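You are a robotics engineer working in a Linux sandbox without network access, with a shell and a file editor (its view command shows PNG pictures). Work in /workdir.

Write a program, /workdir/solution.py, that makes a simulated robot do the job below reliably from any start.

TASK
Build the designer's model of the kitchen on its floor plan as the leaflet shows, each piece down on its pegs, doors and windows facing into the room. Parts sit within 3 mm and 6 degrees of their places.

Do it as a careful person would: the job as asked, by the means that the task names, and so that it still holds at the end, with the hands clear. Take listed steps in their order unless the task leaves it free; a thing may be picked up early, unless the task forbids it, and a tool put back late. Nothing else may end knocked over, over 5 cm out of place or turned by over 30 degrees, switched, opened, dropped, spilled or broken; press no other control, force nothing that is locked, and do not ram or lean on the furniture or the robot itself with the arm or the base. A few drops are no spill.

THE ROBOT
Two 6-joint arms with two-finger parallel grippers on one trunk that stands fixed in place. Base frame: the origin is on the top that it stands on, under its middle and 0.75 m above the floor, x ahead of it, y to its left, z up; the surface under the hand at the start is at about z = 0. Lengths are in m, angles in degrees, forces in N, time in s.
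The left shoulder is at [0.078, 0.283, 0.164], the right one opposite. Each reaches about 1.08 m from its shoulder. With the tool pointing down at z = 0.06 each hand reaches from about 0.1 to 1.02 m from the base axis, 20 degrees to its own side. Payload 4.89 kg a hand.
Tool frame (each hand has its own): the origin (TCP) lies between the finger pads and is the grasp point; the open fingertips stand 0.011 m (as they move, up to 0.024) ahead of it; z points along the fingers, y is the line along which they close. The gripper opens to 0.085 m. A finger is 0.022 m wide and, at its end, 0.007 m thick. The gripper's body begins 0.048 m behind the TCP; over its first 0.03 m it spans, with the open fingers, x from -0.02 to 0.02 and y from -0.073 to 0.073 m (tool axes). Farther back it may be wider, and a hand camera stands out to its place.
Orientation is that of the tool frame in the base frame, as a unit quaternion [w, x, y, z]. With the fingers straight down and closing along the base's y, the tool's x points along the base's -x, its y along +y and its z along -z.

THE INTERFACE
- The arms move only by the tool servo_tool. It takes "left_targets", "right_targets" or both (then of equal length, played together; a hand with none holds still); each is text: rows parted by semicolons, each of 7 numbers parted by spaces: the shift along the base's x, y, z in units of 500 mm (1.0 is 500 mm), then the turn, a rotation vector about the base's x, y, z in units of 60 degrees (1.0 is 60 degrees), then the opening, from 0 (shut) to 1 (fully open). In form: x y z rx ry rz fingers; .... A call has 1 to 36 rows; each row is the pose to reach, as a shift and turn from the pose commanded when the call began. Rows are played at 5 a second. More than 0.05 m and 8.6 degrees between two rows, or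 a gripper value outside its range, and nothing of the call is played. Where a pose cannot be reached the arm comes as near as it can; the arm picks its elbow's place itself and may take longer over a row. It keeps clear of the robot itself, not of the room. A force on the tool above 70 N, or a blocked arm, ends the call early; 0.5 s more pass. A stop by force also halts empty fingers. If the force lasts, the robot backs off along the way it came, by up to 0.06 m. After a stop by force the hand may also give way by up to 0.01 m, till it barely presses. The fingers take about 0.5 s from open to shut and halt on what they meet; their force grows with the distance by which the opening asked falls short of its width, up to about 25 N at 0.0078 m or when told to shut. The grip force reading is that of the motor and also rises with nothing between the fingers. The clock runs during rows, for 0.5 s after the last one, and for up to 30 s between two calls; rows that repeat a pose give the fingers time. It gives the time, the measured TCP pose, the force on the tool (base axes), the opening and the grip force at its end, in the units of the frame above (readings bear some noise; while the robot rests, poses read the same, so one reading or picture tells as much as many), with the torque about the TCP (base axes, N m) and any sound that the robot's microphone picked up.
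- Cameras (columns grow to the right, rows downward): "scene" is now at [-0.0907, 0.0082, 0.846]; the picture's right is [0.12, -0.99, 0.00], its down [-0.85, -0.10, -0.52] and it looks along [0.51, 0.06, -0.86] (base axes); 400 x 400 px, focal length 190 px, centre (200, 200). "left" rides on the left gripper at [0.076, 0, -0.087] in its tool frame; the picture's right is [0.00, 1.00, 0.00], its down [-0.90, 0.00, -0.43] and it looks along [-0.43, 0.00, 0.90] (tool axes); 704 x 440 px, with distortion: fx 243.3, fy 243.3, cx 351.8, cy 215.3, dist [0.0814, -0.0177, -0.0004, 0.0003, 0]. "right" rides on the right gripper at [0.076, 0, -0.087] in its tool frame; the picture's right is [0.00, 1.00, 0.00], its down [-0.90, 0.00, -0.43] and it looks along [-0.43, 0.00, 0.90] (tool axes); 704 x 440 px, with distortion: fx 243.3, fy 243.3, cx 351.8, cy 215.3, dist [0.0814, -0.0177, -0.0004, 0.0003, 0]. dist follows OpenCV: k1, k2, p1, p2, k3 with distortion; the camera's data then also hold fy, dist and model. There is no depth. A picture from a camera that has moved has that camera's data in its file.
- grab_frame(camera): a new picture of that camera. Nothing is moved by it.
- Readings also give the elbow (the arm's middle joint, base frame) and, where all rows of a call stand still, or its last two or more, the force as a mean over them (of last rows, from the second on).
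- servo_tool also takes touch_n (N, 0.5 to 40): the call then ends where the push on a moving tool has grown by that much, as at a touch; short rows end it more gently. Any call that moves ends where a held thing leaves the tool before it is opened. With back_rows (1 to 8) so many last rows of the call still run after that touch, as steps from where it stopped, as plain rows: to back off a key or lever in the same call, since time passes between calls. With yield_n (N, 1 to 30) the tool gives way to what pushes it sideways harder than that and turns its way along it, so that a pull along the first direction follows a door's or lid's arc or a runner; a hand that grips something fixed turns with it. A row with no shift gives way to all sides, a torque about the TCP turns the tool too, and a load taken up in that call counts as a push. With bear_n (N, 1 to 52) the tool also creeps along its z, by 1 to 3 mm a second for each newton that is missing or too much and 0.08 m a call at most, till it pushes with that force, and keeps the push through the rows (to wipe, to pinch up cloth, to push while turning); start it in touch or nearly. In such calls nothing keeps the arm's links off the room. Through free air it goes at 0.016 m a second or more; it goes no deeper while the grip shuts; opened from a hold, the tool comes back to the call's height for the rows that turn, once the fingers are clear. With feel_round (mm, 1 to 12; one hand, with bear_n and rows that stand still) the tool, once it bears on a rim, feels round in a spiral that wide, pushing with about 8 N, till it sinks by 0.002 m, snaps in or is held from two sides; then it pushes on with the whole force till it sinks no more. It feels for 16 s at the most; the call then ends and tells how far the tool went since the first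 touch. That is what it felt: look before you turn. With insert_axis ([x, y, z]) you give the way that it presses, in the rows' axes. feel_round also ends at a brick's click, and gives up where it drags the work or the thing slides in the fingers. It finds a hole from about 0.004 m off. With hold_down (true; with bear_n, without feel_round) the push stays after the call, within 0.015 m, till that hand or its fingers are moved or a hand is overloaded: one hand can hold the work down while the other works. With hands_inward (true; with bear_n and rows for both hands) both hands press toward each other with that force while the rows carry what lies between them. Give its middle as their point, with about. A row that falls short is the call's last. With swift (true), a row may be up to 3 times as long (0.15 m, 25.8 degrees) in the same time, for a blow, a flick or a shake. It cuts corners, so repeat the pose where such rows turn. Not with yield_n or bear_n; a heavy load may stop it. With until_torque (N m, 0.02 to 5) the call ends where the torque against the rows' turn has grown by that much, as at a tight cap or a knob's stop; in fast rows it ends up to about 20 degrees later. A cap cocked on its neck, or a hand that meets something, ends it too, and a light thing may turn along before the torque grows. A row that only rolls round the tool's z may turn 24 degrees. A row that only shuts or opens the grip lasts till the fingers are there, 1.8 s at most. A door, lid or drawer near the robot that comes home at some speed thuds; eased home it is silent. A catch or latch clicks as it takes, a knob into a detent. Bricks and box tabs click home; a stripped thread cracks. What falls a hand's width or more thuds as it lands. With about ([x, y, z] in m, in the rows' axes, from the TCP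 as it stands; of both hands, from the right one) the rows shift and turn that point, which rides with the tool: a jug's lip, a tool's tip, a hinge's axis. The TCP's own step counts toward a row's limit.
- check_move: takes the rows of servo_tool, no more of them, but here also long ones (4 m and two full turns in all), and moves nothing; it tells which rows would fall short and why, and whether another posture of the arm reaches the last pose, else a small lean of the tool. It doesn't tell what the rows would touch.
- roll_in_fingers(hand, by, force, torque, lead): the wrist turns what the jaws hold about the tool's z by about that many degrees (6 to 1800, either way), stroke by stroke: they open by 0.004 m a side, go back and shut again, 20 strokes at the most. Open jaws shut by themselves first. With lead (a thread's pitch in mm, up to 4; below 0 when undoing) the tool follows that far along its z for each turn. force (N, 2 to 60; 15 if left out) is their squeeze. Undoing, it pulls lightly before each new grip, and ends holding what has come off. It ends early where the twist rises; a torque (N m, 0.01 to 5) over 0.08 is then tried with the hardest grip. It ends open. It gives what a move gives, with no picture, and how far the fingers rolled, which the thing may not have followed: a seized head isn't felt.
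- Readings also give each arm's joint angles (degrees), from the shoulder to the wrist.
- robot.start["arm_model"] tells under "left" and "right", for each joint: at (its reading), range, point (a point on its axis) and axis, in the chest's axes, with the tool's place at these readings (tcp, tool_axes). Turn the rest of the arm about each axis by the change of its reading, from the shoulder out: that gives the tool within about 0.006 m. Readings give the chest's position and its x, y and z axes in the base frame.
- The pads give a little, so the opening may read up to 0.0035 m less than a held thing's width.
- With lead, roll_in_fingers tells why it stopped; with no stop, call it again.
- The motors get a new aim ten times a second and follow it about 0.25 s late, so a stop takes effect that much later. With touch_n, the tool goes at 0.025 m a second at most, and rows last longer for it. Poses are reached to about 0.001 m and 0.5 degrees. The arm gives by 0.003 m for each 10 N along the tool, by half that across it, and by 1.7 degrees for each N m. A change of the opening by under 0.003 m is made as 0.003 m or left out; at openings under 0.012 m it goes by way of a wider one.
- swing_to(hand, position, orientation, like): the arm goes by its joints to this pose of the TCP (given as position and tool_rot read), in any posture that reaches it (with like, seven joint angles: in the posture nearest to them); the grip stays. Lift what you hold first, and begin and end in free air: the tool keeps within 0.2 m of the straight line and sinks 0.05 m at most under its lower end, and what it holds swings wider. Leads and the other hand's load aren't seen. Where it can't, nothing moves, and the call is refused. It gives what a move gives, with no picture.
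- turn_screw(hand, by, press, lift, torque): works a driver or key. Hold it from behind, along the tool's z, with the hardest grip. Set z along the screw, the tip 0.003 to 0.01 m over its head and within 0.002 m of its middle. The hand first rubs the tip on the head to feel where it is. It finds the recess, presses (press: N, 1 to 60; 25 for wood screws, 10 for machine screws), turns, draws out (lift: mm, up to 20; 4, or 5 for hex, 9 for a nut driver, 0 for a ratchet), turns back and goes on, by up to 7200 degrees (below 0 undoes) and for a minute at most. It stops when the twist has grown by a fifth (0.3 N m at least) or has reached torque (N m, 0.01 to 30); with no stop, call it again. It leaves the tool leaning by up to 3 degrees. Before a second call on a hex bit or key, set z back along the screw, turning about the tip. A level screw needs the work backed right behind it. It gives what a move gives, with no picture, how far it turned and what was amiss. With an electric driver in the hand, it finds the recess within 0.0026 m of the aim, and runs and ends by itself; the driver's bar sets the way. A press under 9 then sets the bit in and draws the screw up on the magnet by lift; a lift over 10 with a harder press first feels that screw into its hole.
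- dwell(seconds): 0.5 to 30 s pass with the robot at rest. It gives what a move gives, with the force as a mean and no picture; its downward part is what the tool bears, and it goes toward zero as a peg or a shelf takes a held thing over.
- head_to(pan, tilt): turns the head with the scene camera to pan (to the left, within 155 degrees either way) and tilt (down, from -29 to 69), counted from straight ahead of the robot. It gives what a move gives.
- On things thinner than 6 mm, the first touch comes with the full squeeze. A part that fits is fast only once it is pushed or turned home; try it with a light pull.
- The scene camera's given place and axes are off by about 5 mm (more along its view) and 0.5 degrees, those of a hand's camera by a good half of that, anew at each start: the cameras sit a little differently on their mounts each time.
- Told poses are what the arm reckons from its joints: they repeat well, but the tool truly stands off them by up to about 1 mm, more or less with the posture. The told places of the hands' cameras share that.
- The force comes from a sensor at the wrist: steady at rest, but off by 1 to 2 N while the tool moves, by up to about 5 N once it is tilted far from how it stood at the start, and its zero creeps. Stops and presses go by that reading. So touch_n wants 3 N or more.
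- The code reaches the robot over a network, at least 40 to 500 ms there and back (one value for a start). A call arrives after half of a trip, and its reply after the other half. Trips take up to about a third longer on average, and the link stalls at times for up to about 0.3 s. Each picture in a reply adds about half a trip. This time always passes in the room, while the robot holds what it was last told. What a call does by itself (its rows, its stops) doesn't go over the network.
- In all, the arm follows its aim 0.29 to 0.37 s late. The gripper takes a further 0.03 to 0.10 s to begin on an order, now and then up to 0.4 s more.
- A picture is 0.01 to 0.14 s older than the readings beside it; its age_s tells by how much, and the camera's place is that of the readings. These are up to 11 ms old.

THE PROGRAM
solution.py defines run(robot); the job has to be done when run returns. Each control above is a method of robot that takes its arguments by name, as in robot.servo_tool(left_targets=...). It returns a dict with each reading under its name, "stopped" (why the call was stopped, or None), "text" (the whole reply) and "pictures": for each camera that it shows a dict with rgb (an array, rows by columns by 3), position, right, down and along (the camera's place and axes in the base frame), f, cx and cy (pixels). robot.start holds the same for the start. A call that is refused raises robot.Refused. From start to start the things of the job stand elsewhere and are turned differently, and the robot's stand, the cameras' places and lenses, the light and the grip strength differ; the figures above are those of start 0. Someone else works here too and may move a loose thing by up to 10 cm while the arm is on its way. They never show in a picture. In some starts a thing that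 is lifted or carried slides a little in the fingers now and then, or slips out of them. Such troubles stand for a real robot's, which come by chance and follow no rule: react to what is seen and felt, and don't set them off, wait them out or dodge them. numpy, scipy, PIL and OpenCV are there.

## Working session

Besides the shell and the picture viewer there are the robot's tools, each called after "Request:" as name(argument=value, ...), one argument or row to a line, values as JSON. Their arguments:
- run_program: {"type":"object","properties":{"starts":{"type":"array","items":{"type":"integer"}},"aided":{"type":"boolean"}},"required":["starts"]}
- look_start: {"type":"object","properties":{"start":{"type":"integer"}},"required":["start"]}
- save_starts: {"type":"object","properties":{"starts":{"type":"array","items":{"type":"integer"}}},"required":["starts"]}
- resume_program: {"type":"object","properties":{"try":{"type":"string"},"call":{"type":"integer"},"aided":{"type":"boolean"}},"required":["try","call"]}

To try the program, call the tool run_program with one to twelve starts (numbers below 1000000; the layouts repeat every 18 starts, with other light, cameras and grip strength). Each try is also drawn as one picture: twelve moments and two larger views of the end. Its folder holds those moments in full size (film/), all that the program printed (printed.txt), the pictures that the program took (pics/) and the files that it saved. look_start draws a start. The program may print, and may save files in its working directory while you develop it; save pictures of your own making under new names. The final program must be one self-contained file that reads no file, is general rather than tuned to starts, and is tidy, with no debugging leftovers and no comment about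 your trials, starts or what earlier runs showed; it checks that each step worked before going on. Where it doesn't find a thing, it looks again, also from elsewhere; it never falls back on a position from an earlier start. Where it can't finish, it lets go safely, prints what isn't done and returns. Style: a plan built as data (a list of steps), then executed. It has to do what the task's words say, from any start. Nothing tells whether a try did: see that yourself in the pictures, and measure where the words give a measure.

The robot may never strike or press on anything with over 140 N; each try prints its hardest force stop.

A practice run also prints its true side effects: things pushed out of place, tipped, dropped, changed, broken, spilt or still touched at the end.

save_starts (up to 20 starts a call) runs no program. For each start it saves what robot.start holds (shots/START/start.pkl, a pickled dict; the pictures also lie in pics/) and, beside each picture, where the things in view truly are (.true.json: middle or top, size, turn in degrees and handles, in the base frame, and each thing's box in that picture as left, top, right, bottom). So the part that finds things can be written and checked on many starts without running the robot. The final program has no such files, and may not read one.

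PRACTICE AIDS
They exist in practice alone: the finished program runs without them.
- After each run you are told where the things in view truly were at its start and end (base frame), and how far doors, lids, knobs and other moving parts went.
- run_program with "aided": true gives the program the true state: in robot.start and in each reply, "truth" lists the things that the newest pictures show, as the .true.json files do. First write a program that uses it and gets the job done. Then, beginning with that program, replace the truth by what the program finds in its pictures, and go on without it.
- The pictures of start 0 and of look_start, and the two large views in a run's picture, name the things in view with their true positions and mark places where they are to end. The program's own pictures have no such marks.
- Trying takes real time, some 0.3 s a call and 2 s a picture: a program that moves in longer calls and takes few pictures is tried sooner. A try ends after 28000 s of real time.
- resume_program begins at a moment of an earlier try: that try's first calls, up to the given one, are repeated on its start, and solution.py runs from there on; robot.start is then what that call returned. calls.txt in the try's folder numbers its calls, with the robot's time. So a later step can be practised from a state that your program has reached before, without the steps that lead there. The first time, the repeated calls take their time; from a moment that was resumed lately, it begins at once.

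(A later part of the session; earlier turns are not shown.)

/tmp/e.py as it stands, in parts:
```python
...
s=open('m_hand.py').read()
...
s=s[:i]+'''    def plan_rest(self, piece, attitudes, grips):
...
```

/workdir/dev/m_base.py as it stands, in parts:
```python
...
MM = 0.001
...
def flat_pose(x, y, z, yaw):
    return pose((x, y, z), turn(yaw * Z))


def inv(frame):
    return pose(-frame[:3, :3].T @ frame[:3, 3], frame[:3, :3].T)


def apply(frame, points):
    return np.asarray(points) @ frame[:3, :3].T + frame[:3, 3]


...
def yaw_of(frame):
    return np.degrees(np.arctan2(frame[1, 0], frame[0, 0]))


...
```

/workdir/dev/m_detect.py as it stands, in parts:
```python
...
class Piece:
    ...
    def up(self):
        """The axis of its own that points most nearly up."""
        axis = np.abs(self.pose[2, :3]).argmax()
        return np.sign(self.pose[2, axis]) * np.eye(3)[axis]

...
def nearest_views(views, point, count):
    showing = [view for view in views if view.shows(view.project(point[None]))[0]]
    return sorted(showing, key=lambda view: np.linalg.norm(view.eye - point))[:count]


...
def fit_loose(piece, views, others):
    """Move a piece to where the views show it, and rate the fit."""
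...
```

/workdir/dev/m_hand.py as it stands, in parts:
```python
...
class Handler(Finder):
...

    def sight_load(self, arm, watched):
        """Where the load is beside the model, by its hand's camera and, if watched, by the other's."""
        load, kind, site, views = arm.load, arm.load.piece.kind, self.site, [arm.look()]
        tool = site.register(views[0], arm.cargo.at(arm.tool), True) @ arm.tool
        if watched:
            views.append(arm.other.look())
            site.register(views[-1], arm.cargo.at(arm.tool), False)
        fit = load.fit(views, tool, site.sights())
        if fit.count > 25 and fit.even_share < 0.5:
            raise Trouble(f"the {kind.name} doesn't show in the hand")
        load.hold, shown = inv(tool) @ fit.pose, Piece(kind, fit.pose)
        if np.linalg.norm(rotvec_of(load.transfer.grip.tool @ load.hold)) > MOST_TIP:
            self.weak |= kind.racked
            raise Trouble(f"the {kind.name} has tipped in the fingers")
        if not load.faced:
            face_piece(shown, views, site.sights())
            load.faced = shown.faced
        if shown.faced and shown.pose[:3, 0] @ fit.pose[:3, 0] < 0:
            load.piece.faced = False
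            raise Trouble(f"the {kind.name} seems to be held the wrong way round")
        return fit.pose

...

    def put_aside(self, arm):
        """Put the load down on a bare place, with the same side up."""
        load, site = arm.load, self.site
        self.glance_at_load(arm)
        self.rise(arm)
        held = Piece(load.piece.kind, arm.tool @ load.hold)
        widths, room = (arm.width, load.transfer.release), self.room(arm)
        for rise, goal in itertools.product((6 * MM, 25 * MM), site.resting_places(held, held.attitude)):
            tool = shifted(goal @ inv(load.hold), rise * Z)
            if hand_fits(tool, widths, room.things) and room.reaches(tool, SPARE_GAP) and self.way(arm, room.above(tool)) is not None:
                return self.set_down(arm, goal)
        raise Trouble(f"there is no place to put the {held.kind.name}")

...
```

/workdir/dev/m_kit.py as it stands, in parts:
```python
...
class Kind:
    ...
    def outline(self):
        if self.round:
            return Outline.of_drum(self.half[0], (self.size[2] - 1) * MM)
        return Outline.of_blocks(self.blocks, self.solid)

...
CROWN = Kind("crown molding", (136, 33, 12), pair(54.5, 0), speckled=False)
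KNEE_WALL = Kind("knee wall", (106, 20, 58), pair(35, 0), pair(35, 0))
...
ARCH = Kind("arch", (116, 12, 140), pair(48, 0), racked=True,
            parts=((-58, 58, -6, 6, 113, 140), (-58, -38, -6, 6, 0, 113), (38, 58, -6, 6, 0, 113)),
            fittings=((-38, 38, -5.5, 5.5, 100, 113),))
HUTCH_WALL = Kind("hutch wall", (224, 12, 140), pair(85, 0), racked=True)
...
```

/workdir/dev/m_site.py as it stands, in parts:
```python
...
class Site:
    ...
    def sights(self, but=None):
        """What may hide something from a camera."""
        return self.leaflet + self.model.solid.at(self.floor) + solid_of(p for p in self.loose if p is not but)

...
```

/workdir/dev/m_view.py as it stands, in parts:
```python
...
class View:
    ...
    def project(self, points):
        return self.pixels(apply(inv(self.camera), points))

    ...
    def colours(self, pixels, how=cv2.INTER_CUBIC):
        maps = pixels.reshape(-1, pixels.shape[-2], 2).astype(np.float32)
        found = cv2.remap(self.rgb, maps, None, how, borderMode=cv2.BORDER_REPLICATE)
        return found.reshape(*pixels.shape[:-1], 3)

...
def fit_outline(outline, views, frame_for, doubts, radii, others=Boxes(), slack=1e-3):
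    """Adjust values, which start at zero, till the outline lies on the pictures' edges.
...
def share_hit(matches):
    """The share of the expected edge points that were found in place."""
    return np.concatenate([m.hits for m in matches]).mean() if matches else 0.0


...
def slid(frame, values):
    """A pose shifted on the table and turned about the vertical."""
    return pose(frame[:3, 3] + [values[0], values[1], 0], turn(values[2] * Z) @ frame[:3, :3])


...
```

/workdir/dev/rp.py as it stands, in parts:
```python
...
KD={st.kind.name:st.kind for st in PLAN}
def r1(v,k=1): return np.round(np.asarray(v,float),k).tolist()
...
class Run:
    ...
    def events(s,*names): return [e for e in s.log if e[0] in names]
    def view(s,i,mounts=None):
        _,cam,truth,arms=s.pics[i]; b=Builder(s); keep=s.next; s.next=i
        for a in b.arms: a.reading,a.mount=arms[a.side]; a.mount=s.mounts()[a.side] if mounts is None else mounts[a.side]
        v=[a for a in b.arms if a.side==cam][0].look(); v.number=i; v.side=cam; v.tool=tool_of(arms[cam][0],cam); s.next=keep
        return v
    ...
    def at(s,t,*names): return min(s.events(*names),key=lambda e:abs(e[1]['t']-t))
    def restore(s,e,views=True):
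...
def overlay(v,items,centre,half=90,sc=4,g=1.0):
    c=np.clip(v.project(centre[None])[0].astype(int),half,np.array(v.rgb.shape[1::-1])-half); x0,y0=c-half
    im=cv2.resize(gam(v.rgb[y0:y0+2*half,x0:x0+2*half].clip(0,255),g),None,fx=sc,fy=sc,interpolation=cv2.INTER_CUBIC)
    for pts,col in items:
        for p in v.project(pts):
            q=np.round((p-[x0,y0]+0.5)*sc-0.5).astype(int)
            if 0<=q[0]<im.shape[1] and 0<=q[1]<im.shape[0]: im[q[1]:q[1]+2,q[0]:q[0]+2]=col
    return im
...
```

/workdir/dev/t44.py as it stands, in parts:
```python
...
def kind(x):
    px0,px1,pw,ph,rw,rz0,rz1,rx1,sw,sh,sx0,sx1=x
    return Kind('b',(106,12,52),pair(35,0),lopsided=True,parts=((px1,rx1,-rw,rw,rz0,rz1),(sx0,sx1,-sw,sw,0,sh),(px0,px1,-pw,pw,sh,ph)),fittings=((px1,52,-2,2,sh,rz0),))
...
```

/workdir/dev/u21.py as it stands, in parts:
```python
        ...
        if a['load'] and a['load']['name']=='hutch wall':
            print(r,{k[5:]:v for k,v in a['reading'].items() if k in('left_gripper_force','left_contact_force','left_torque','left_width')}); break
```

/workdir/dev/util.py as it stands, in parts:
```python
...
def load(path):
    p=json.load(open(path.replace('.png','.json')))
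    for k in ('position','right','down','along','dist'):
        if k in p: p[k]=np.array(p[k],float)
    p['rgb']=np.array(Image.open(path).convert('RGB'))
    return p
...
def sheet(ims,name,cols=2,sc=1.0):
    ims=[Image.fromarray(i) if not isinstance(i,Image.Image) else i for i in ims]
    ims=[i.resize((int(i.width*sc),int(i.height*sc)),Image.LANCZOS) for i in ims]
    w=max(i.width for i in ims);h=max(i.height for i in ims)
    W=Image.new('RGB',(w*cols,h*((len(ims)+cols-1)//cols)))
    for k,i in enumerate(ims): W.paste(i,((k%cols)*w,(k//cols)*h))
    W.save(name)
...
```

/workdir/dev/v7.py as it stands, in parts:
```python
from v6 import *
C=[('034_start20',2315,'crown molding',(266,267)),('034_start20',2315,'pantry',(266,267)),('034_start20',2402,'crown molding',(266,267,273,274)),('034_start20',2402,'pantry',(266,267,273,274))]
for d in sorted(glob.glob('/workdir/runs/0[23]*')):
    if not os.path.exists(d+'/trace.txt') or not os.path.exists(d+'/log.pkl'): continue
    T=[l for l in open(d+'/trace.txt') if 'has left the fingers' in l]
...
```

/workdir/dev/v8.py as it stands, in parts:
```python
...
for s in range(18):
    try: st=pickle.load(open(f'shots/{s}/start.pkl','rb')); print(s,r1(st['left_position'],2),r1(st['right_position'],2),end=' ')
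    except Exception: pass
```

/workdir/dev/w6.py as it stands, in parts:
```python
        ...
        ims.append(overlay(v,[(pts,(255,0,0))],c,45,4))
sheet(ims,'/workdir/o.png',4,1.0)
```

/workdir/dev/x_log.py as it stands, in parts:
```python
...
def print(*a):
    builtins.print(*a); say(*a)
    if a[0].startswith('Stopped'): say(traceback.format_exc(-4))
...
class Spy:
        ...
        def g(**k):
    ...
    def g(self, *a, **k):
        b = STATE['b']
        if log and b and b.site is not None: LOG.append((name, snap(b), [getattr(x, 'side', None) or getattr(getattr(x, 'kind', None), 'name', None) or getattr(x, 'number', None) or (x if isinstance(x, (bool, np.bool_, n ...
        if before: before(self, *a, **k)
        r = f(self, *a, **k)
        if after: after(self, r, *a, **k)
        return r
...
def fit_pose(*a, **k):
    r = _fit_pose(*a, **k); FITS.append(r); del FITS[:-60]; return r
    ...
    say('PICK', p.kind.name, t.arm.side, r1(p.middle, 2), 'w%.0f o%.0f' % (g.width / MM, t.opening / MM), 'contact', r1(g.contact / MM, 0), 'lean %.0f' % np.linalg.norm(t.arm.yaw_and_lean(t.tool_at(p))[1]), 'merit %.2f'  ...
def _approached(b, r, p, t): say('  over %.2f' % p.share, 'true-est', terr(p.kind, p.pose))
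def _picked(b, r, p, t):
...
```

```bash
cd /workdir; export OMP_NUM_THREADS=1 OPENBLAS_NUM_THREADS=1
cat > dev/y6.py <<'EOF'
from rp import *
R=Run('039_start207')
for e in R.log:
    if e[0]!='pic' and 428<e[1]['t']<450:
        a=e[1]['arms']['left']; r=a['reading']; print(e[0],e[1]['t'],e[1]['pic'],r['left_position'],r['left_width'],r['left_gripper_force'],r['left_contact_force'],a['load'] and r1(a['load']['hold'][:3,3],3))
ims=[]
p=R.at(440,'put_aside')[1]['pic']
for i in p-1,p,p+1:
    v=R.view(i); ims.append(cv2.resize(v.rgb[:,132:572].astype(np.uint8),(420,420)))
R=Run('039_start213'); e=R.at(850,'examine'); b=R.restore(e,False); s=b.site; c=[p for p in s.loose if p.kind is CROWN][0]; p=e[1]['pic']; print(e[1]['t'],p,c.middle,yaw_of(c.pose))
V=[R.view(i) for i in range(p,p+3)]
for k in 1,2,3:
    fit_loose(c,V[:k],s.sights(c)); print(c.share,c.middle,yaw_of(c.pose))
for v in V:
    f=fit_pose(CROWN.outline,[v],c.pose,np.repeat([MM,0.5],3),(2,1.5),s.sights(c)); P=apply(f.pose,CROWN.outline.points[f.index]); print(f.share,f.even_share,f.count)
    ims.append(overlay(v,[(P[f.hits],(0,255,0)),(P[~f.hits],(255,0,0))],c.middle,105,2))
for v in V: ims.append(overlay(v,[],c.middle,105,2))
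sheet(ims,'/workdir/o.png',3,1.0)
EOF
python dev/y6.py
```

```text
lifted 436.8 51 [0.6669, 0.3324, 0.0351] 0.0499 34.8 [-0.9, -0.1, 0.0] [0.0, 0.0, 0.023]
mend 440.0 51 [0.6663, 0.3323, 0.1808] 0.0391 0.0 [-0.4, -0.1, 0.3] [0.0, 0.0, 0.023]
put_aside 440.0 51 [0.6663, 0.3323, 0.1808] 0.0391 0.0 [-0.4, -0.1, 0.3] [0.0, 0.0, 0.023]
set_down 440.0 52 [0.6663, 0.3323, 0.1808] 0.0391 0.0 [-0.4, -0.1, 0.3] [-0.0, -0.0, 0.023]
mend 443.7 52 [0.6662, 0.3323, 0.2108] 0.0 26.7 [-1.0, -0.3, -0.2] [-0.0, -0.0, 0.023]
846.3 99 [ 0.35  -0.225  0.006] -149.99999999999997
0.6856341414546184 [ 0.35045636 -0.22565546  0.006     ] -150.3829740243008
0.7232153982400091 [ 0.34934998 -0.22530724  0.00600002] -150.4310486860217
0.6645929966651702 [ 0.3496788  -0.22571545  0.00600006] -150.37894755625513
0.630057803468208 0.7408113258916413 173
0.9723756906077348 0.9388138138138135 181
0.626984126984127 0.7507697124667329 126
```

View /workdir/o.png

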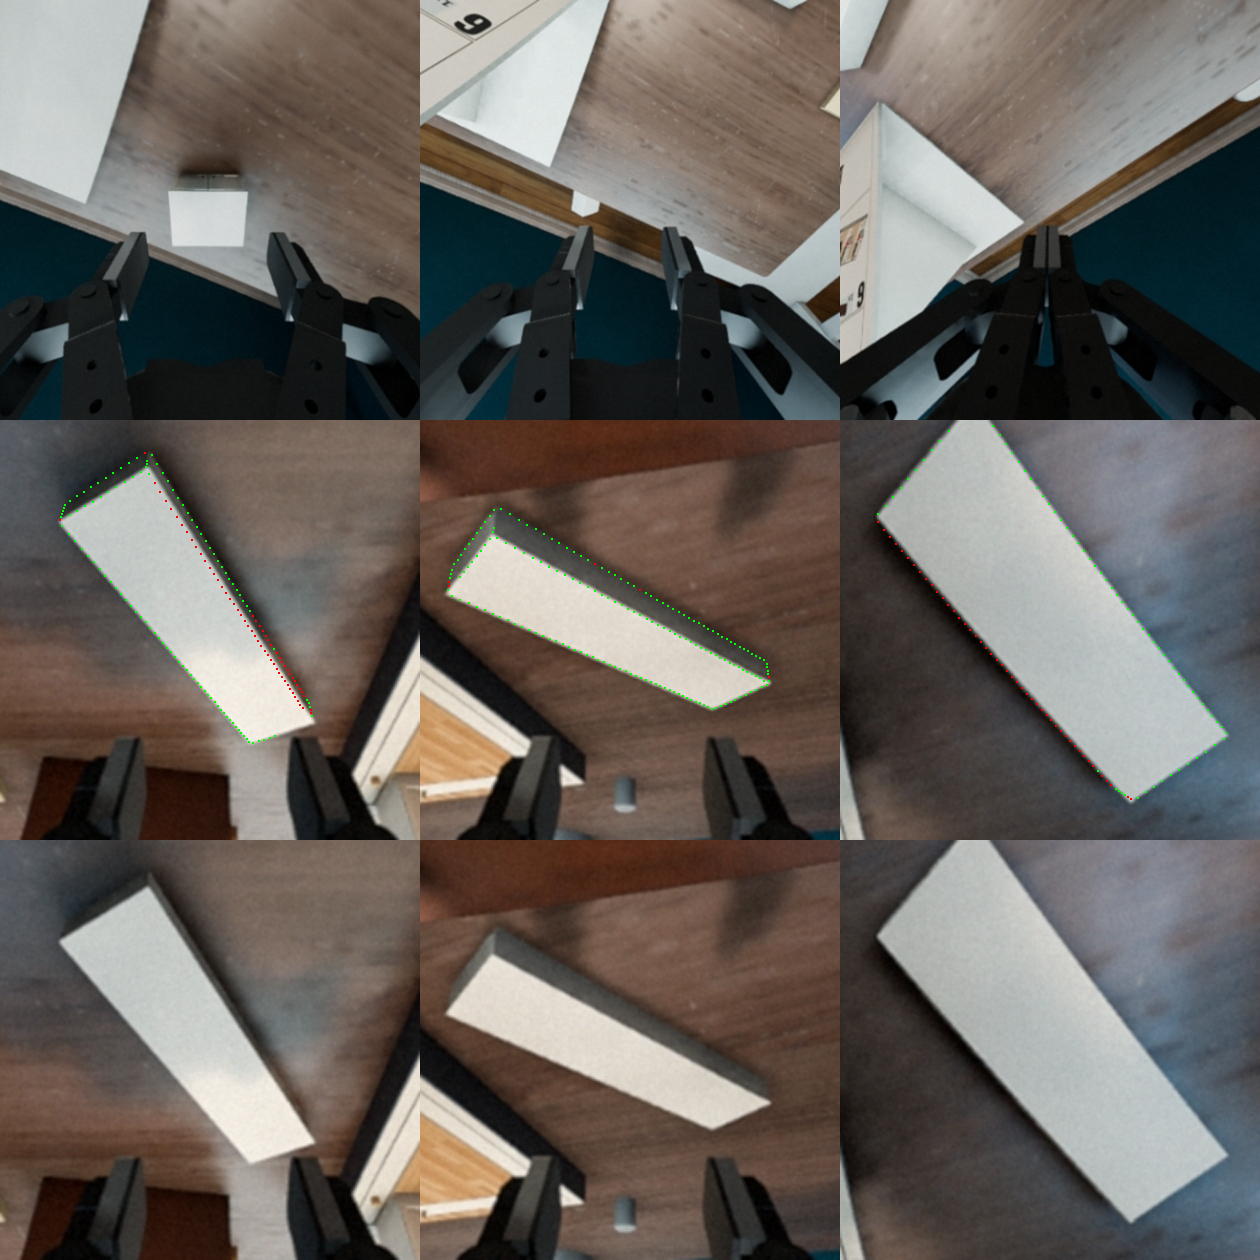

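```bash
cd /workdir; export OMP_NUM_THREADS=1 OPENBLAS_NUM_THREADS=1
grep -H examine runs/03[4-9]_*/trace.txt | sed 's/runs\///; s/\/trace.txt//; s/true-est//' | awk '{for(i=1;i<=NF;i++) if($i=="->") v=$(i+1); if(v>=0.52 && v<0.76) print v, $0}' | sort | cut -c1-130
cat > dev/y7.py <<'EOF'
from rp import *
out=collections.defaultdict(list)
for name in sys.argv[1:]:
    R=Run(name)
    for e in R.events('lifted'):
        k=R.log.index(e) if False else [i for i,x in enumerate(R.log) if x is e][0]
        n=[x for x in R.log[:k] if x[0]=='note'][-1]; b=R.restore(n,False); s=b.site; side=e[2][0]; kind=KD[e[1]['arms'][side]['load']['name']]
        if kind.parts or kind.round or kind.racked: continue
        tool=e[1]['arms'][side]['aim']; p=min((p for p in s.loose if p.kind is kind),key=lambda p:np.linalg.norm(p.middle-tool[:3,3]))
        if p.up[2]<=0: continue
        ids=n[1]['views']+[n[1]['pic']-1]
        def eye(i): return np.array(R.pics[i][3][R.pics[i][1]][0][R.pics[i][1]+'_position'])
        V=nearest_views([R.view(i) for i in sorted(ids,key=lambda i:np.linalg.norm(eye(i)-p.middle))[:6]],p.middle,5)
        def ff(v,_): return slid(p.pose,v)@np.diag([*(1+v[3:]/np.array(kind.size)),1])
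        v,m=fit_outline(kind.outline,V,ff,[3*MM,3*MM,3,2,2,2],(3,2,1.5,1.5),s.sights(p),0.5)
        out[kind.name].append([*v[3:],p.share,share_hit(m)])
for k,v in out.items(): print(k,KD[k].size,len(v),r1(np.median(v,0),2),r1(np.std(v,0),2))
print(r1(out['crown molding'],2))
EOF
(python dev/y7.py 038_start200 038_start202 038_start203 038_start204 > /tmp/a.txt 2>&1 &); python dev/y7.py 039_start205 039_start208 039_start211 039_start212 039_start213; cat /tmp/a.txt; grep -h -A8 crown shots/15/pics/*scene*.true.json | tr -d ' \n' | cut -c1-300; head -7 runs/039_start213/trace.txt
```

```text
0.52 037_start120:  190 examine balustrade False 0.56 -> 0.52 [0.52,-0.23,0.03]  None
0.52 037_start120: 1114 examine balustrade False 0.59 -> 0.52 [0.52,-0.24,0.03]  None
0.53 034_start20: 4354 examine crown molding False 0.58 -> 0.53 [-0.08,0.48,0.02]  [638.4,-531.3,84.5] 11
0.53 037_start108: 3146 examine pedal bin False 0.55 -> 0.53 [0.41,0.15,0.03]  None
0.53 037_start120: 2577 examine balustrade False 0.56 -> 0.53 [0.52,-0.23,0.03]  None
0.54 034_start26: 1616 examine pantry False 0.75 -> 0.54 [0.3,-0.05,0.03]  [198.1,-319.0,32.0] 18
0.55 034_start20: 2362 examine crown molding False 0.57 -> 0.55 [0.31,0.04,0.04]  [243.7,-87.4,59.8] -88
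0.55 034_start26: 1632 examine balustrade False 0.79 -> 0.55 [0.29,-0.11,0.05]  None
0.57 034_start20: 2382 examine crown molding False 0.57 -> 0.57 [0.35,-0.03,0.04]  [206.3,-18.2,61.7] 86
0.57 034_start26: 1718 examine balustrade False 0.70 -> 0.57 [0.3,-0.05,0.03]  None
0.57 034_start26: 1738 examine knee wall False 0.68 -> 0.57 [0.3,-0.04,0.03]  None
0.58 034_start26:  304 examine fridge False 0.55 -> 0.58 [0.41,-0.04,0.05]  [58.8,110.3,27.1] -127
0.59 034_start26: 1806 examine balustrade False 0.63 -> 0.59 [0.29,-0.13,0.05]  None
0.59 034_start26: 1937 examine fridge False 0.77 -> 0.59 [0.34,0.06,0.04]  [-6.0,-1.4,0.4] 180
0.60 034_start20: 3704 examine crown molding False 0.57 -> 0.60 [0.34,0.57,0.01]  [218.6,-620.4,90.8] 89
0.60 034_start26: 1703 examine balustrade False 0.70 -> 0.60 [0.29,-0.12,0.03]  None
0.65 034_start20: 3474 examine crown molding False 0.62 -> 0.65 [0.3,0.57,0.0]  [257.9,-619.7,97.6] 90
0.66 039_start213:  878 examine crown molding False 0.85 -> 0.66 [0.35,-0.23,0.01]  None
0.67 034_start20: 2692 examine crown molding False 0.66 -> 0.67 [-0.0,0.49,0.01]  [559.9,-542.6,95.0] 87
0.68 038_start204: 1948 examine pedal bin False 0.80 -> 0.68 [0.36,-0.38,0.01]  None
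0.74 038_start204:  810 examine pedal bin True 0.72 -> 0.74 [0.36,-0.38,0.01]  None
0.74 038_start204: 2189 examine pedal bin True 0.88 -> 0.74 [0.36,-0.38,0.01]  None
drawer chest (79, 33, 50) 5 [-0.15, 0.25, -0.54, 0.94, 0.93] [0.15, 0.2, 0.31, 0.01, 0.04]
fridge (50, 42, 98) 5 [-0.16, -0.13, -0.19, 0.93, 0.91] [0.32, 0.11, 0.77, 0.01, 0.37]
beadboard niche (79, 18, 27) 7 [-0.14, -0.0, -0.39, 0.93, 0.95] [0.15, 0.15, 0.14, 0.04, 0.33]
fridge cupboard (50, 42, 32) 5 [-0.31, -0.07, -0.19, 0.95, 0.99] [0.16, 0.19, 0.2, 0.01, 0.08]
pantry (27, 33, 125) 12 [-0.09, 0.25, 0.0, 0.91, 0.95] [0.07, 0.24, 0.25, 0.03, 0.02]
china cupboard (79, 22, 47) 5 [-0.12, 0.46, 0.03, 0.87, 0.98] [0.09, 0.22, 0.24, 0.08, 0.02]
crown molding (136, 33, 12) 6 [-0.25, 0.97, -0.09, 0.84, 0.89] [0.13, 0.28, 0.17, 0.06, 0.06]
knee wall (106, 20, 58) 5 [-0.4, -0.23, -0.04, 0.91, 0.91] [0.17, 0.23, 0.2, 0.01, 0.37]
island base (48, 118, 43) 4 [0.36, -0.19, -0.49, 0.94, 0.99] [0.13, 0.14, 0.18, 0.01, 0.01]
sink unit (32, 133, 41) 4 [0.13, 0.17, -0.31, 0.9, 0.91] [0.09, 0.32, 0.06, 0.03, 0.02]
island top (55, 126, 10) 5 [-0.2, -0.17, 0.07, 0.93, 0.94] [0.2, 0.2, 0.23, 0.03, 0.02]
sink counter (34, 135, 10) 5 [-0.13, -0.02, -0.17, 0.83, 0.93] [0.04, 0.3, 0.21, 0.04, 0.37]
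microwave (20, 28, 17) 4 [-0.08, -0.21, -0.1, 0.87, 0.87] [0.34, 0.29, 0.4, 0.02, 0.05]
[[-0.36, 1.19, -0.3, 0.8, 0.88], [-0.32, 1.0, -0.05, 0.85, 0.8], [-0.39, 0.91, -0.29, 0.71, 0.89], [-0.03, 1.06, -0.14, 0.82, 0.9], [-0.15, 0.31, 0.17, 0.89, 0.97], [-0.17, 0.95, 0.03, 0.9, 0.82]]
drawer chest (79, 33, 50) 4 [-0.09, 0.21, -0.25, 0.94, 0.96] [0.08, 0.11, 0.24, 0.03, 0.01]
fridge (50, 42, 98) 4 [-0.15, -0.15, -0.34, 0.91, 0.9] [0.16, 0.11, 0.21, 0.02, 0.4]
beadboard niche (79, 18, 27) 4 [-0.23, -0.08, -0.52, 0.89, 0.88] [0.47, 0.11, 1.08, 0.02, 0.4]
fridge cupboard (50, 42, 32) 4 [-0.33, 0.19, 0.0, 0.91, 0.98] [0.14, 0.46, 0.34, 0.04, 0.08]
pantry (27, 33, 125) 8 [-0.17, 0.23, 0.28, 0.9, 0.94] [0.3, 0.29, 0.23, 0.04, 0.06]
china cupboard (79, 22, 47) 5 [-0.28, 0.31, 0.45, 0.87, 0.94] [0.14, 0.19, 0.23, 0.03, 0.04]
crown molding (136, 33, 12) 7 [-0.37, 0.93, -0.29, 0.8, 0.9] [0.32, 0.16, 0.29, 0.03, 0.08]
knee wall (106, 20, 58) 4 [-0.37, 0.01, -0.14, 0.87, 0.89] [0.11, 0.39, 0.18, 0.07, 0.4]
island base (48, 118, 43) 4 [0.14, -0.22, -0.21, 0.91, 0.94] [0.24, 0.32, 0.7, 0.03, 0.03]
sink unit (32, 133, 41) 5 [0.15, -0.01, -0.33, 0.91, 0.93] [0.18, 0.37, 0.31, 0.03, 0.03]
island top (55, 126, 10) 6 [-0.24, 0.04, 0.24, 0.89, 0.92] [0.25, 0.21, 0.32, 0.05, 0.35]
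sink counter (34, 135, 10) 4 [-0.18, -0.35, 0.04, 0.8, 0.87] [0.08, 0.16, 0.34, 0.03, 0.39]
microwave (20, 28, 17) 3 [-0.1, 0.07, 0.01, 0.89, 0.94] [0.1, 0.08, 0.03, 0.01, 0.02]
[[0.16, 1.09, -0.42, 0.76, 0.83], [-0.35, 1.25, -0.36, 0.84, 0.96], [-0.38, 0.77, 0.02, 0.79, 0.9], [-0.65, 0.93, -0.39, 0.82, 0.99], [-0.37, 1.09, -0.29, 0.83, 1.0], [-0.97, 0.84, 0.45, 0.8, 0.8], [-0.33, 0.85, 0.0, 0.79, 0.83]]
{"time_s":0.0,"things":[{"name":"modelfloor","centre":[0.357,0.027,0.013],"size":[0.356,0.262,0.026],"yaw":-92.0,"tilt":0,"foot_top_z":[0.0,0.026],"box":[171,156,236,203]},{"name":"modeldrawerchest","centre":[0.39,-0.489,0.028],"size":[0.079,0.033,0.056],"yaw":173.0,"tilt":0,"foot_top_z":[0.0,0.056]
   24 calibrate 0.98 [-1.6,5.1,-8.2] [-0.15,0.03,0.29]
   24 calibrate 0.98 [-1.6,5.1,-8.2] [-0.15,0.03,0.29]
   76 calibrate 0.96 [-1.5,5.2,-8.2] [-0.14,0.05,0.15]
   95 calibrate 0.99 [3.6,-1.5,6.4] [0.04,0.04,-0.55]
   95 calibrate 0.99 [3.6,-1.5,6.4] [0.04,0.04,-0.55]
  146 calibrate 0.99 [3.6,-1.6,6.2] [0.02,-0.02,-0.32]
  146 survey [0.357,0.026] -92.2 missing [] [('sink ', 77)]
```

```bash
cd /workdir; python - <<'EOF'
import json,glob,collections
S=collections.defaultdict(collections.Counter)
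for f in glob.glob('shots/*/pics/*.true.json'):
    for t in json.load(open(f))['things']: S[t['name']][str(t.get('size'))]+=1
for k,v in S.items(): print(k,v.most_common(2))
EOF
grep -h "stands crown" runs/03[5-9]*/trace.txt | cut -c1-110; grep -h survey runs/03[89]*/trace.txt | cut -c1-150
```

```text
model floor [('[0.356, 0.262, 0.026]', 54)]
model drawer chest [('[0.079, 0.033, 0.056]', 54)]
model beadboard niche [('[0.079, 0.018, 0.033]', 54)]
model china cupboard [('[0.079, 0.022, 0.047]', 54)]
model pantry [('[0.027, 0.033, 0.131]', 105)]
model crown molding [('[0.136, 0.033, 0.012]', 51)]
model fridge [('[0.05, 0.042, 0.104]', 54)]
model fridge cupboard [('[0.05, 0.042, 0.032]', 54)]
model island base [('[0.048, 0.118, 0.049]', 54)]
model sink unit [('[0.032, 0.133, 0.047]', 54)]
model sink counter [('[0.034, 0.135, 0.024]', 54)]
model microwave [('[0.02, 0.028, 0.017]', 39)]
model hutch wall [('[0.224, 0.012, 0.14]', 54)]
model arch [('[0.116, 0.012, 0.14]', 36)]
model patio door wall [('[0.012, 0.236, 0.125]', 30)]
model island top [('[0.055, 0.126, 0.01]', 39)]
model pedal bin [('[0.016, 0.016, 0.023]', 18)]
model window wall [('[0.012, 0.236, 0.11]', 6)]
 1751   stands crown molding True 0.96/0.97/55 [-1.3,-0.1,0.1][-0.0,0.0,0.1] looks 0 true [0.2,1.2,0.0] 0
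 2342   stands crown molding True 0.89/0.79/89 [-1.0,0.2,-0.5][-0.4,-0.8,0.2] looks 0 true [0.4,-0.0,0.0] 180
  865   stands crown molding True 0.76/0.72/252 [0.9,0.5,1.6][1.2,0.2,0.1] looks 1 true None
 1195   stands crown molding True 0.92/0.94/114 [0.5,0.7,1.5][0.1,1.8,0.2] looks 0 true None
  925   stands crown molding True 0.89/0.82/137 [-1.0,0.6,1.7][0.1,1.2,0.1] looks 0 true None
 1285   stands crown molding True 0.91/0.94/114 [0.8,0.4,0.5][0.1,2.0,0.2] looks 0 true None
  823   stands crown molding True 0.82/0.87/114 [0.5,0.3,-0.0][0.0,1.6,0.4] looks 0 true None
 1074   stands crown molding True 0.79/0.71/251 [0.4,0.4,1.7][1.0,0.4,-0.2] looks 1 true None
  887   stands crown molding True 0.84/0.89/114 [0.7,0.3,-0.1][0.2,1.8,0.3] looks 0 true None
 1019   stands crown molding True 0.70/0.69/233 [0.0,0.1,-0.2][0.4,-0.1,-0.0] looks 1 true None
 2106   stands crown molding True 0.73/0.60/153 [-1.1,1.1,-1.0][1.3,-0.1,0.3] looks 0 true None
 1344   stands crown molding True 0.81/0.65/252 [0.9,0.2,2.0][-1.2,0.2,0.1] looks 1 true None
 1033   stands crown molding True 0.82/0.88/114 [1.1,0.3,1.7][-0.1,1.7,-0.2] looks 0 true None
 1091   stands crown molding True 0.73/0.71/260 [0.9,0.3,1.0][1.4,0.1,-0.2] looks 1 true None
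 1424   stands crown molding True 0.81/0.75/251 [0.3,0.2,1.4][-0.9,0.4,0.2] looks 1 true None
 1024   stands crown molding True 0.63/0.62/395 [-0.0,-0.4,0.3][-1.4,0.1,-0.0] looks 2 true None
  148 survey [0.349,0.057] -94.2 missing ['pantry'] []
  159 survey [0.363,0.053] -90.8 missing [] []
  145 survey [0.36,-0.05] -85.4 missing ['pantry'] [('micro', 72), ('pedal', 70)]
  149 survey [0.364,0.004] -92.6 missing [] []
  164 survey [0.368,0.037] -88.6 missing [] [('pedal', 72)]
  142 survey [0.337,0.04] -89.9 missing [] []
  151 survey [0.354,-0.058] -84.9 missing ['microwave'] []
  160 survey [0.349,-0.057] -88.6 missing [] []
  140 survey [0.36,0.057] -93.7 missing [] []
  146 survey [0.357,0.026] -92.2 missing [] [('sink ', 77)]
```

```bash
cd /workdir; export OMP_NUM_THREADS=1 OPENBLAS_NUM_THREADS=1
cat > dev/y8.py <<'EOF'
"""y8.py KIND own|other half RUN... : close crops of a held piece"""
from rp import *
kind,which,half=sys.argv[1],sys.argv[2],int(sys.argv[3]); ims=[]
for name in sys.argv[4:]:
    R=Run(name); E=[e for e in R.events('sight_load') if e[1]['arms'][e[2][0]]['load']['name']==kind]
    if not E: continue
    e=E[0]; b=R.restore(e,False); a=b.by[e[2][0]]; P=a.tool@a.load.hold; v=R.view(e[1]['pic']+(which=='other'))
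    im=overlay(v,[],apply(P,KD[kind].middle),half,4); im=cv2.resize(im,(630,630),interpolation=cv2.INTER_AREA)[130:500] if kind.startswith(('crown','island')) else cv2.resize(im,(420,420),interpolation=cv2.INTER_AREA)
    cv2.putText(im,name+str(r1(apply(inv(P),v.eye)*100,0)),(5,20),0,0.55,(255,255,0),2); ims.append(im)
sheet(ims,'/workdir/o.png',2 if kind.startswith(('crown','island')) else 3,1.0)
EOF
python dev/y8.py "crown molding" other 110 038_start200 038_start203 038_start202 039_start212 039_start205 039_start211
```

```text
(no output)
```

View /workdir/o.png

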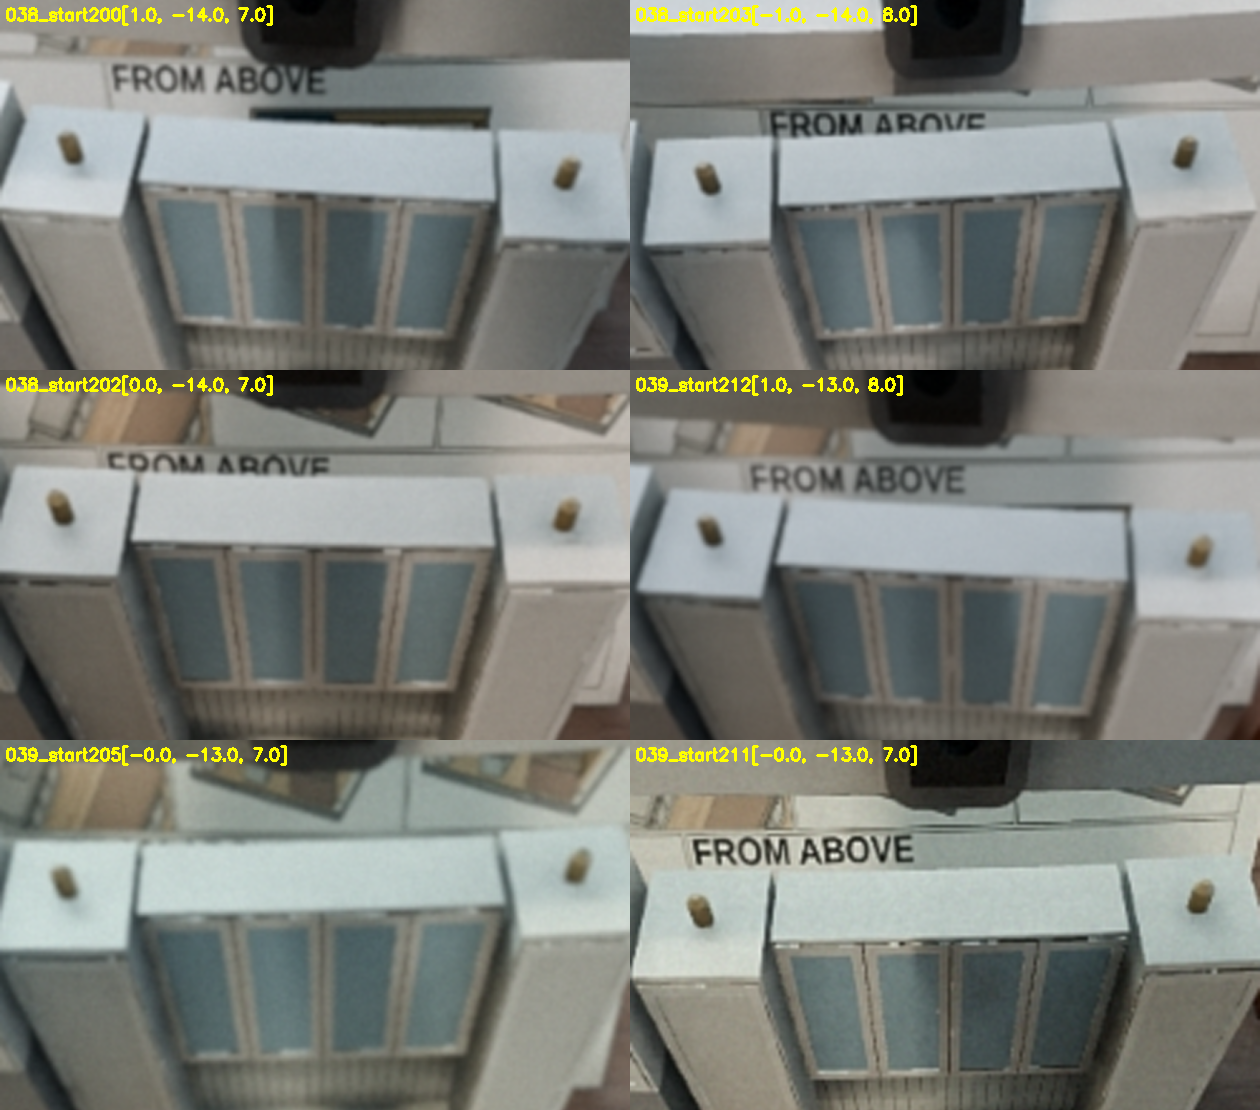

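```bash
cd /workdir; export OMP_NUM_THREADS=1 OPENBLAS_NUM_THREADS=1
cat > dev/y9.py <<'EOF'
from rp import *
ims=[]
for name,lab in (('038_start200','180'),('038_start203','0'),('039_start205','180'),('039_start212','0'),('039_start211','180')):
    R=Run(name); E=[e for e in R.events('sight_load') if e[1]['arms'][e[2][0]]['load']['name']=='crown molding']
    e=E[-1]; b=R.restore(e,False); a=b.by[e[2][0]]; P=a.tool@a.load.hold
    for k in 1,0:
        v=R.view(e[1]['pic']+k); eye=apply(inv(P),v.eye)
        c=v.project(apply(P,np.array([[0.045 if k else 0.06*np.sign(eye[0]),0,0.008]])))[0]
        im=cv2.getRectSubPix(v.rgb.astype(np.uint8),(157,60),tuple(map(float,c))); im=cv2.resize(im,None,fx=4,fy=4,interpolation=cv2.INTER_CUBIC)
        cv2.putText(im,name+' '+lab,(5,20),0,0.55,(255,255,0),2); ims.append(im)
sheet(ims,'/workdir/o.png',2,1.0)
EOF
python dev/y9.py
```

```text
(no output)
```

View /workdir/o.png

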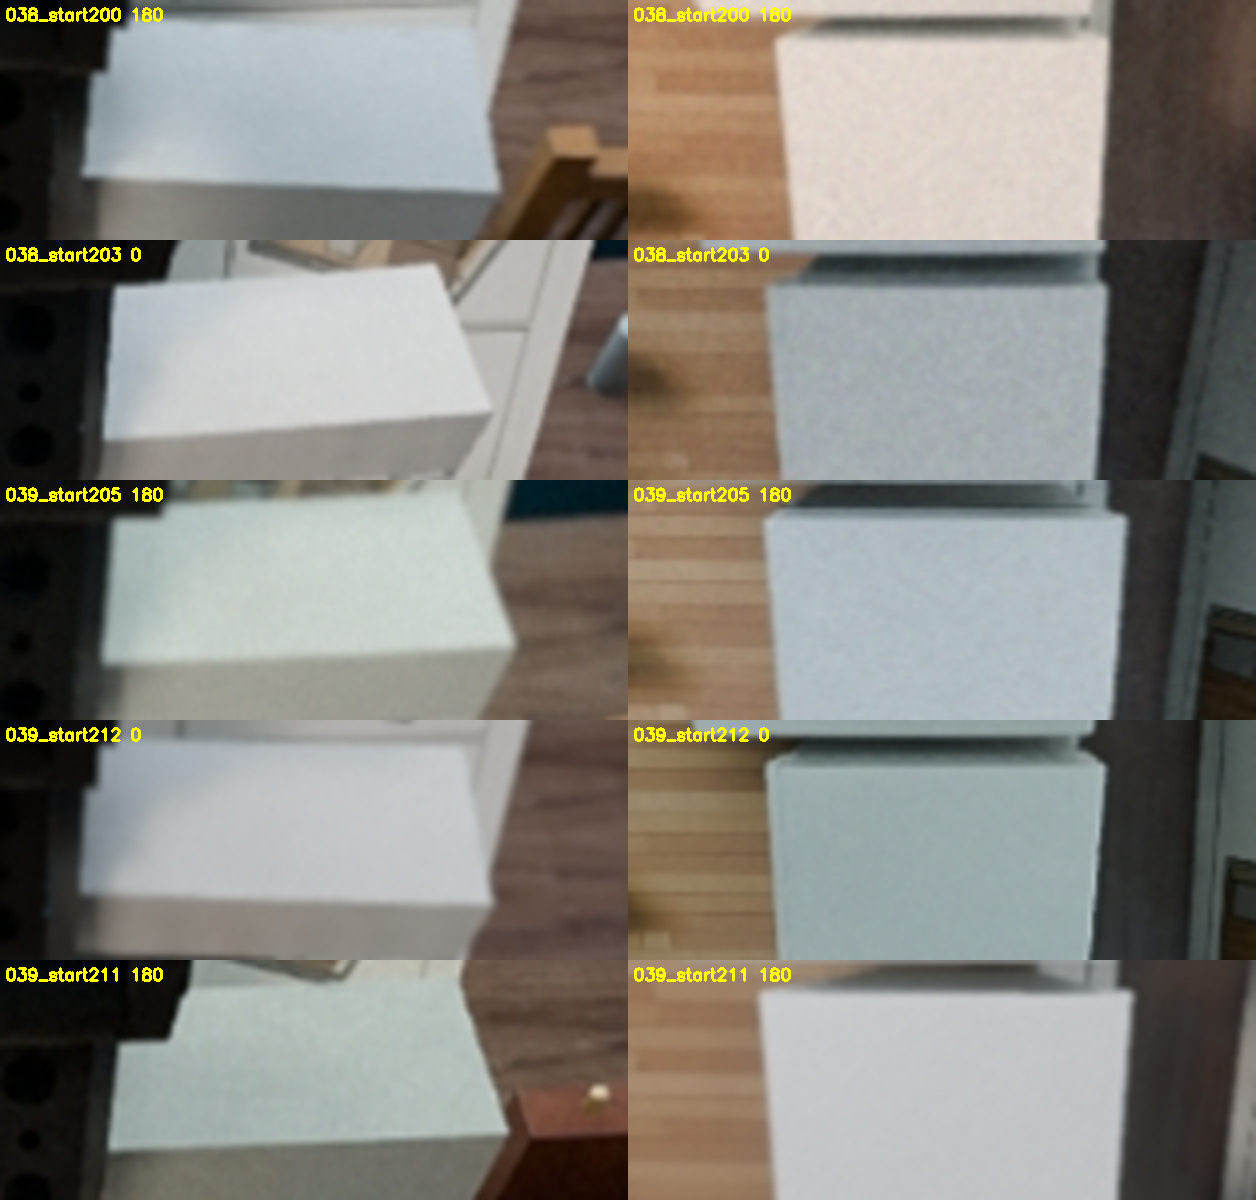

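```bash
cd /workdir; export OMP_NUM_THREADS=1 OPENBLAS_NUM_THREADS=1
cat > dev/y10.py <<'EOF'
from rp import *
for name,lab in (('038_start200',180),('038_start202',180),('038_start204',180),('039_start205',180),('039_start208',180),('039_start211',180),('038_start203',0),('039_start212',0)):
    R=Run(name); E=[e for e in R.events('sight_load') if e[1]['arms'][e[2][0]]['load']['name']=='crown molding']
    for e in E[:1]+E[-1:]:
        b=R.restore(e,False); a=b.by[e[2][0]]; P=a.tool@inv(a.load.transfer.grip.tool)
        if P[:3,0]@b.site.floor[:3,0]<0: P=P@flat_pose(0,0,0,180)
        v=R.view(e[1]['pic']); sx=np.sign(apply(inv(P),v.eye)[0]); out=[]
        for side in -1,1:
            ys=np.arange(13,21,0.1); pts=np.array([[(sx*x,side*y,12) for y in ys] for x in range(30,64,2)])*MM
            prof=v.colours(v.project(apply(P,pts))).mean(0); g=np.linalg.norm(np.gradient(ndimage.gaussian_filter1d(prof,2,axis=0),axis=0),axis=1); out.append(ys[g.argmax()])
        print(name,lab,'front %.1f back %.1f'%tuple(out))
EOF
python dev/y10.py; ls start0/pics pics | head -20; ls runs | head -30 | tr '\n' ' '
```

```text
038_start200 180 front 16.5 back 17.6
038_start200 180 front 16.5 back 17.7
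038_start202 180 front 16.3 back 17.9
038_start202 180 front 16.4 back 17.7
038_start204 180 front 16.0 back 18.0
038_start204 180 front 16.1 back 17.9
039_start205 180 front 15.8 back 18.1
039_start205 180 front 16.2 back 17.9
039_start208 180 front 15.4 back 17.8
039_start208 180 front 15.6 back 18.6
039_start211 180 front 16.2 back 18.0
039_start211 180 front 16.1 back 18.0
038_start203 0 front 16.3 back 16.6
038_start203 0 front 16.3 back 16.6
039_start212 0 front 17.6 back 16.8
039_start212 0 front 17.6 back 16.5
pics:
a.png
all_scene.png
b.png
c.png
leaf0.png
leaf1.png
leaf2.png
s0.png
s2.png

start0/pics:
000_left.json
000_left.png
000_right.json
000_right.png
000_scene.json
000_scene.png
002_start1 003_start0 004_start0 005_start0 006_start11 007_start0 007_start1 007_start2 007_start3 007_start4 007_start5 007_start6 007_start7 007_start8 008_start10 008_start11 008_start12 008_start13 008_start14 008_start15 008_start16 008_start17 008_start9 009_start0 010_start0 012_start0 013_start0 014_start0 014_start10 015_start4 
```

```bash
cd /workdir; export OMP_NUM_THREADS=1 OPENBLAS_NUM_THREADS=1
cat > dev/y11.py <<'EOF'
from rp import *
def rect(v,P,kind,sc):
    w,d,h=kind.size; side=np.sign(apply(inv(P),v.eye)[1])
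    xs=np.arange(-w/2-6,w/2+6,1/sc); zs=np.arange(h+12,-6,-1/sc)
    pts=np.stack(np.broadcast_arrays(-side*xs[None],side*d/2,zs[:,None]),-1)*MM
    return v.colours(v.project(apply(P,pts))).clip(0,255).astype(np.uint8)
rows=[]
for name,lab in (('038_start200','h180 a180'),('038_start202','h0 a180'),('039_start205','h0 a180'),('039_start208','h180 a0')):
    R=Run(name); row=[]
    for kind,sc in (HUTCH_WALL,1.9),(ARCH,1.9),(KNEE_WALL,3.95):
        E=[e for e in R.events('sight_load') if e[1]['arms'][e[2][0]]['load']['name']==kind.name]
        e=E[-1]; b=R.restore(e,False); a=b.by[e[2][0]]; P=a.tool@a.load.hold
        row.append(rect(R.view(e[1]['pic']+1),P,kind,sc)[:300])
    im=np.ascontiguousarray(np.hstack(row)); cv2.putText(im,name+' '+lab,(5,20),0,0.55,(255,255,0),2); rows.append(im)
cv2.imwrite('/workdir/o.png',np.vstack(rows)[...,::-1])
EOF
python dev/y11.py
```

```text
(no output)
```

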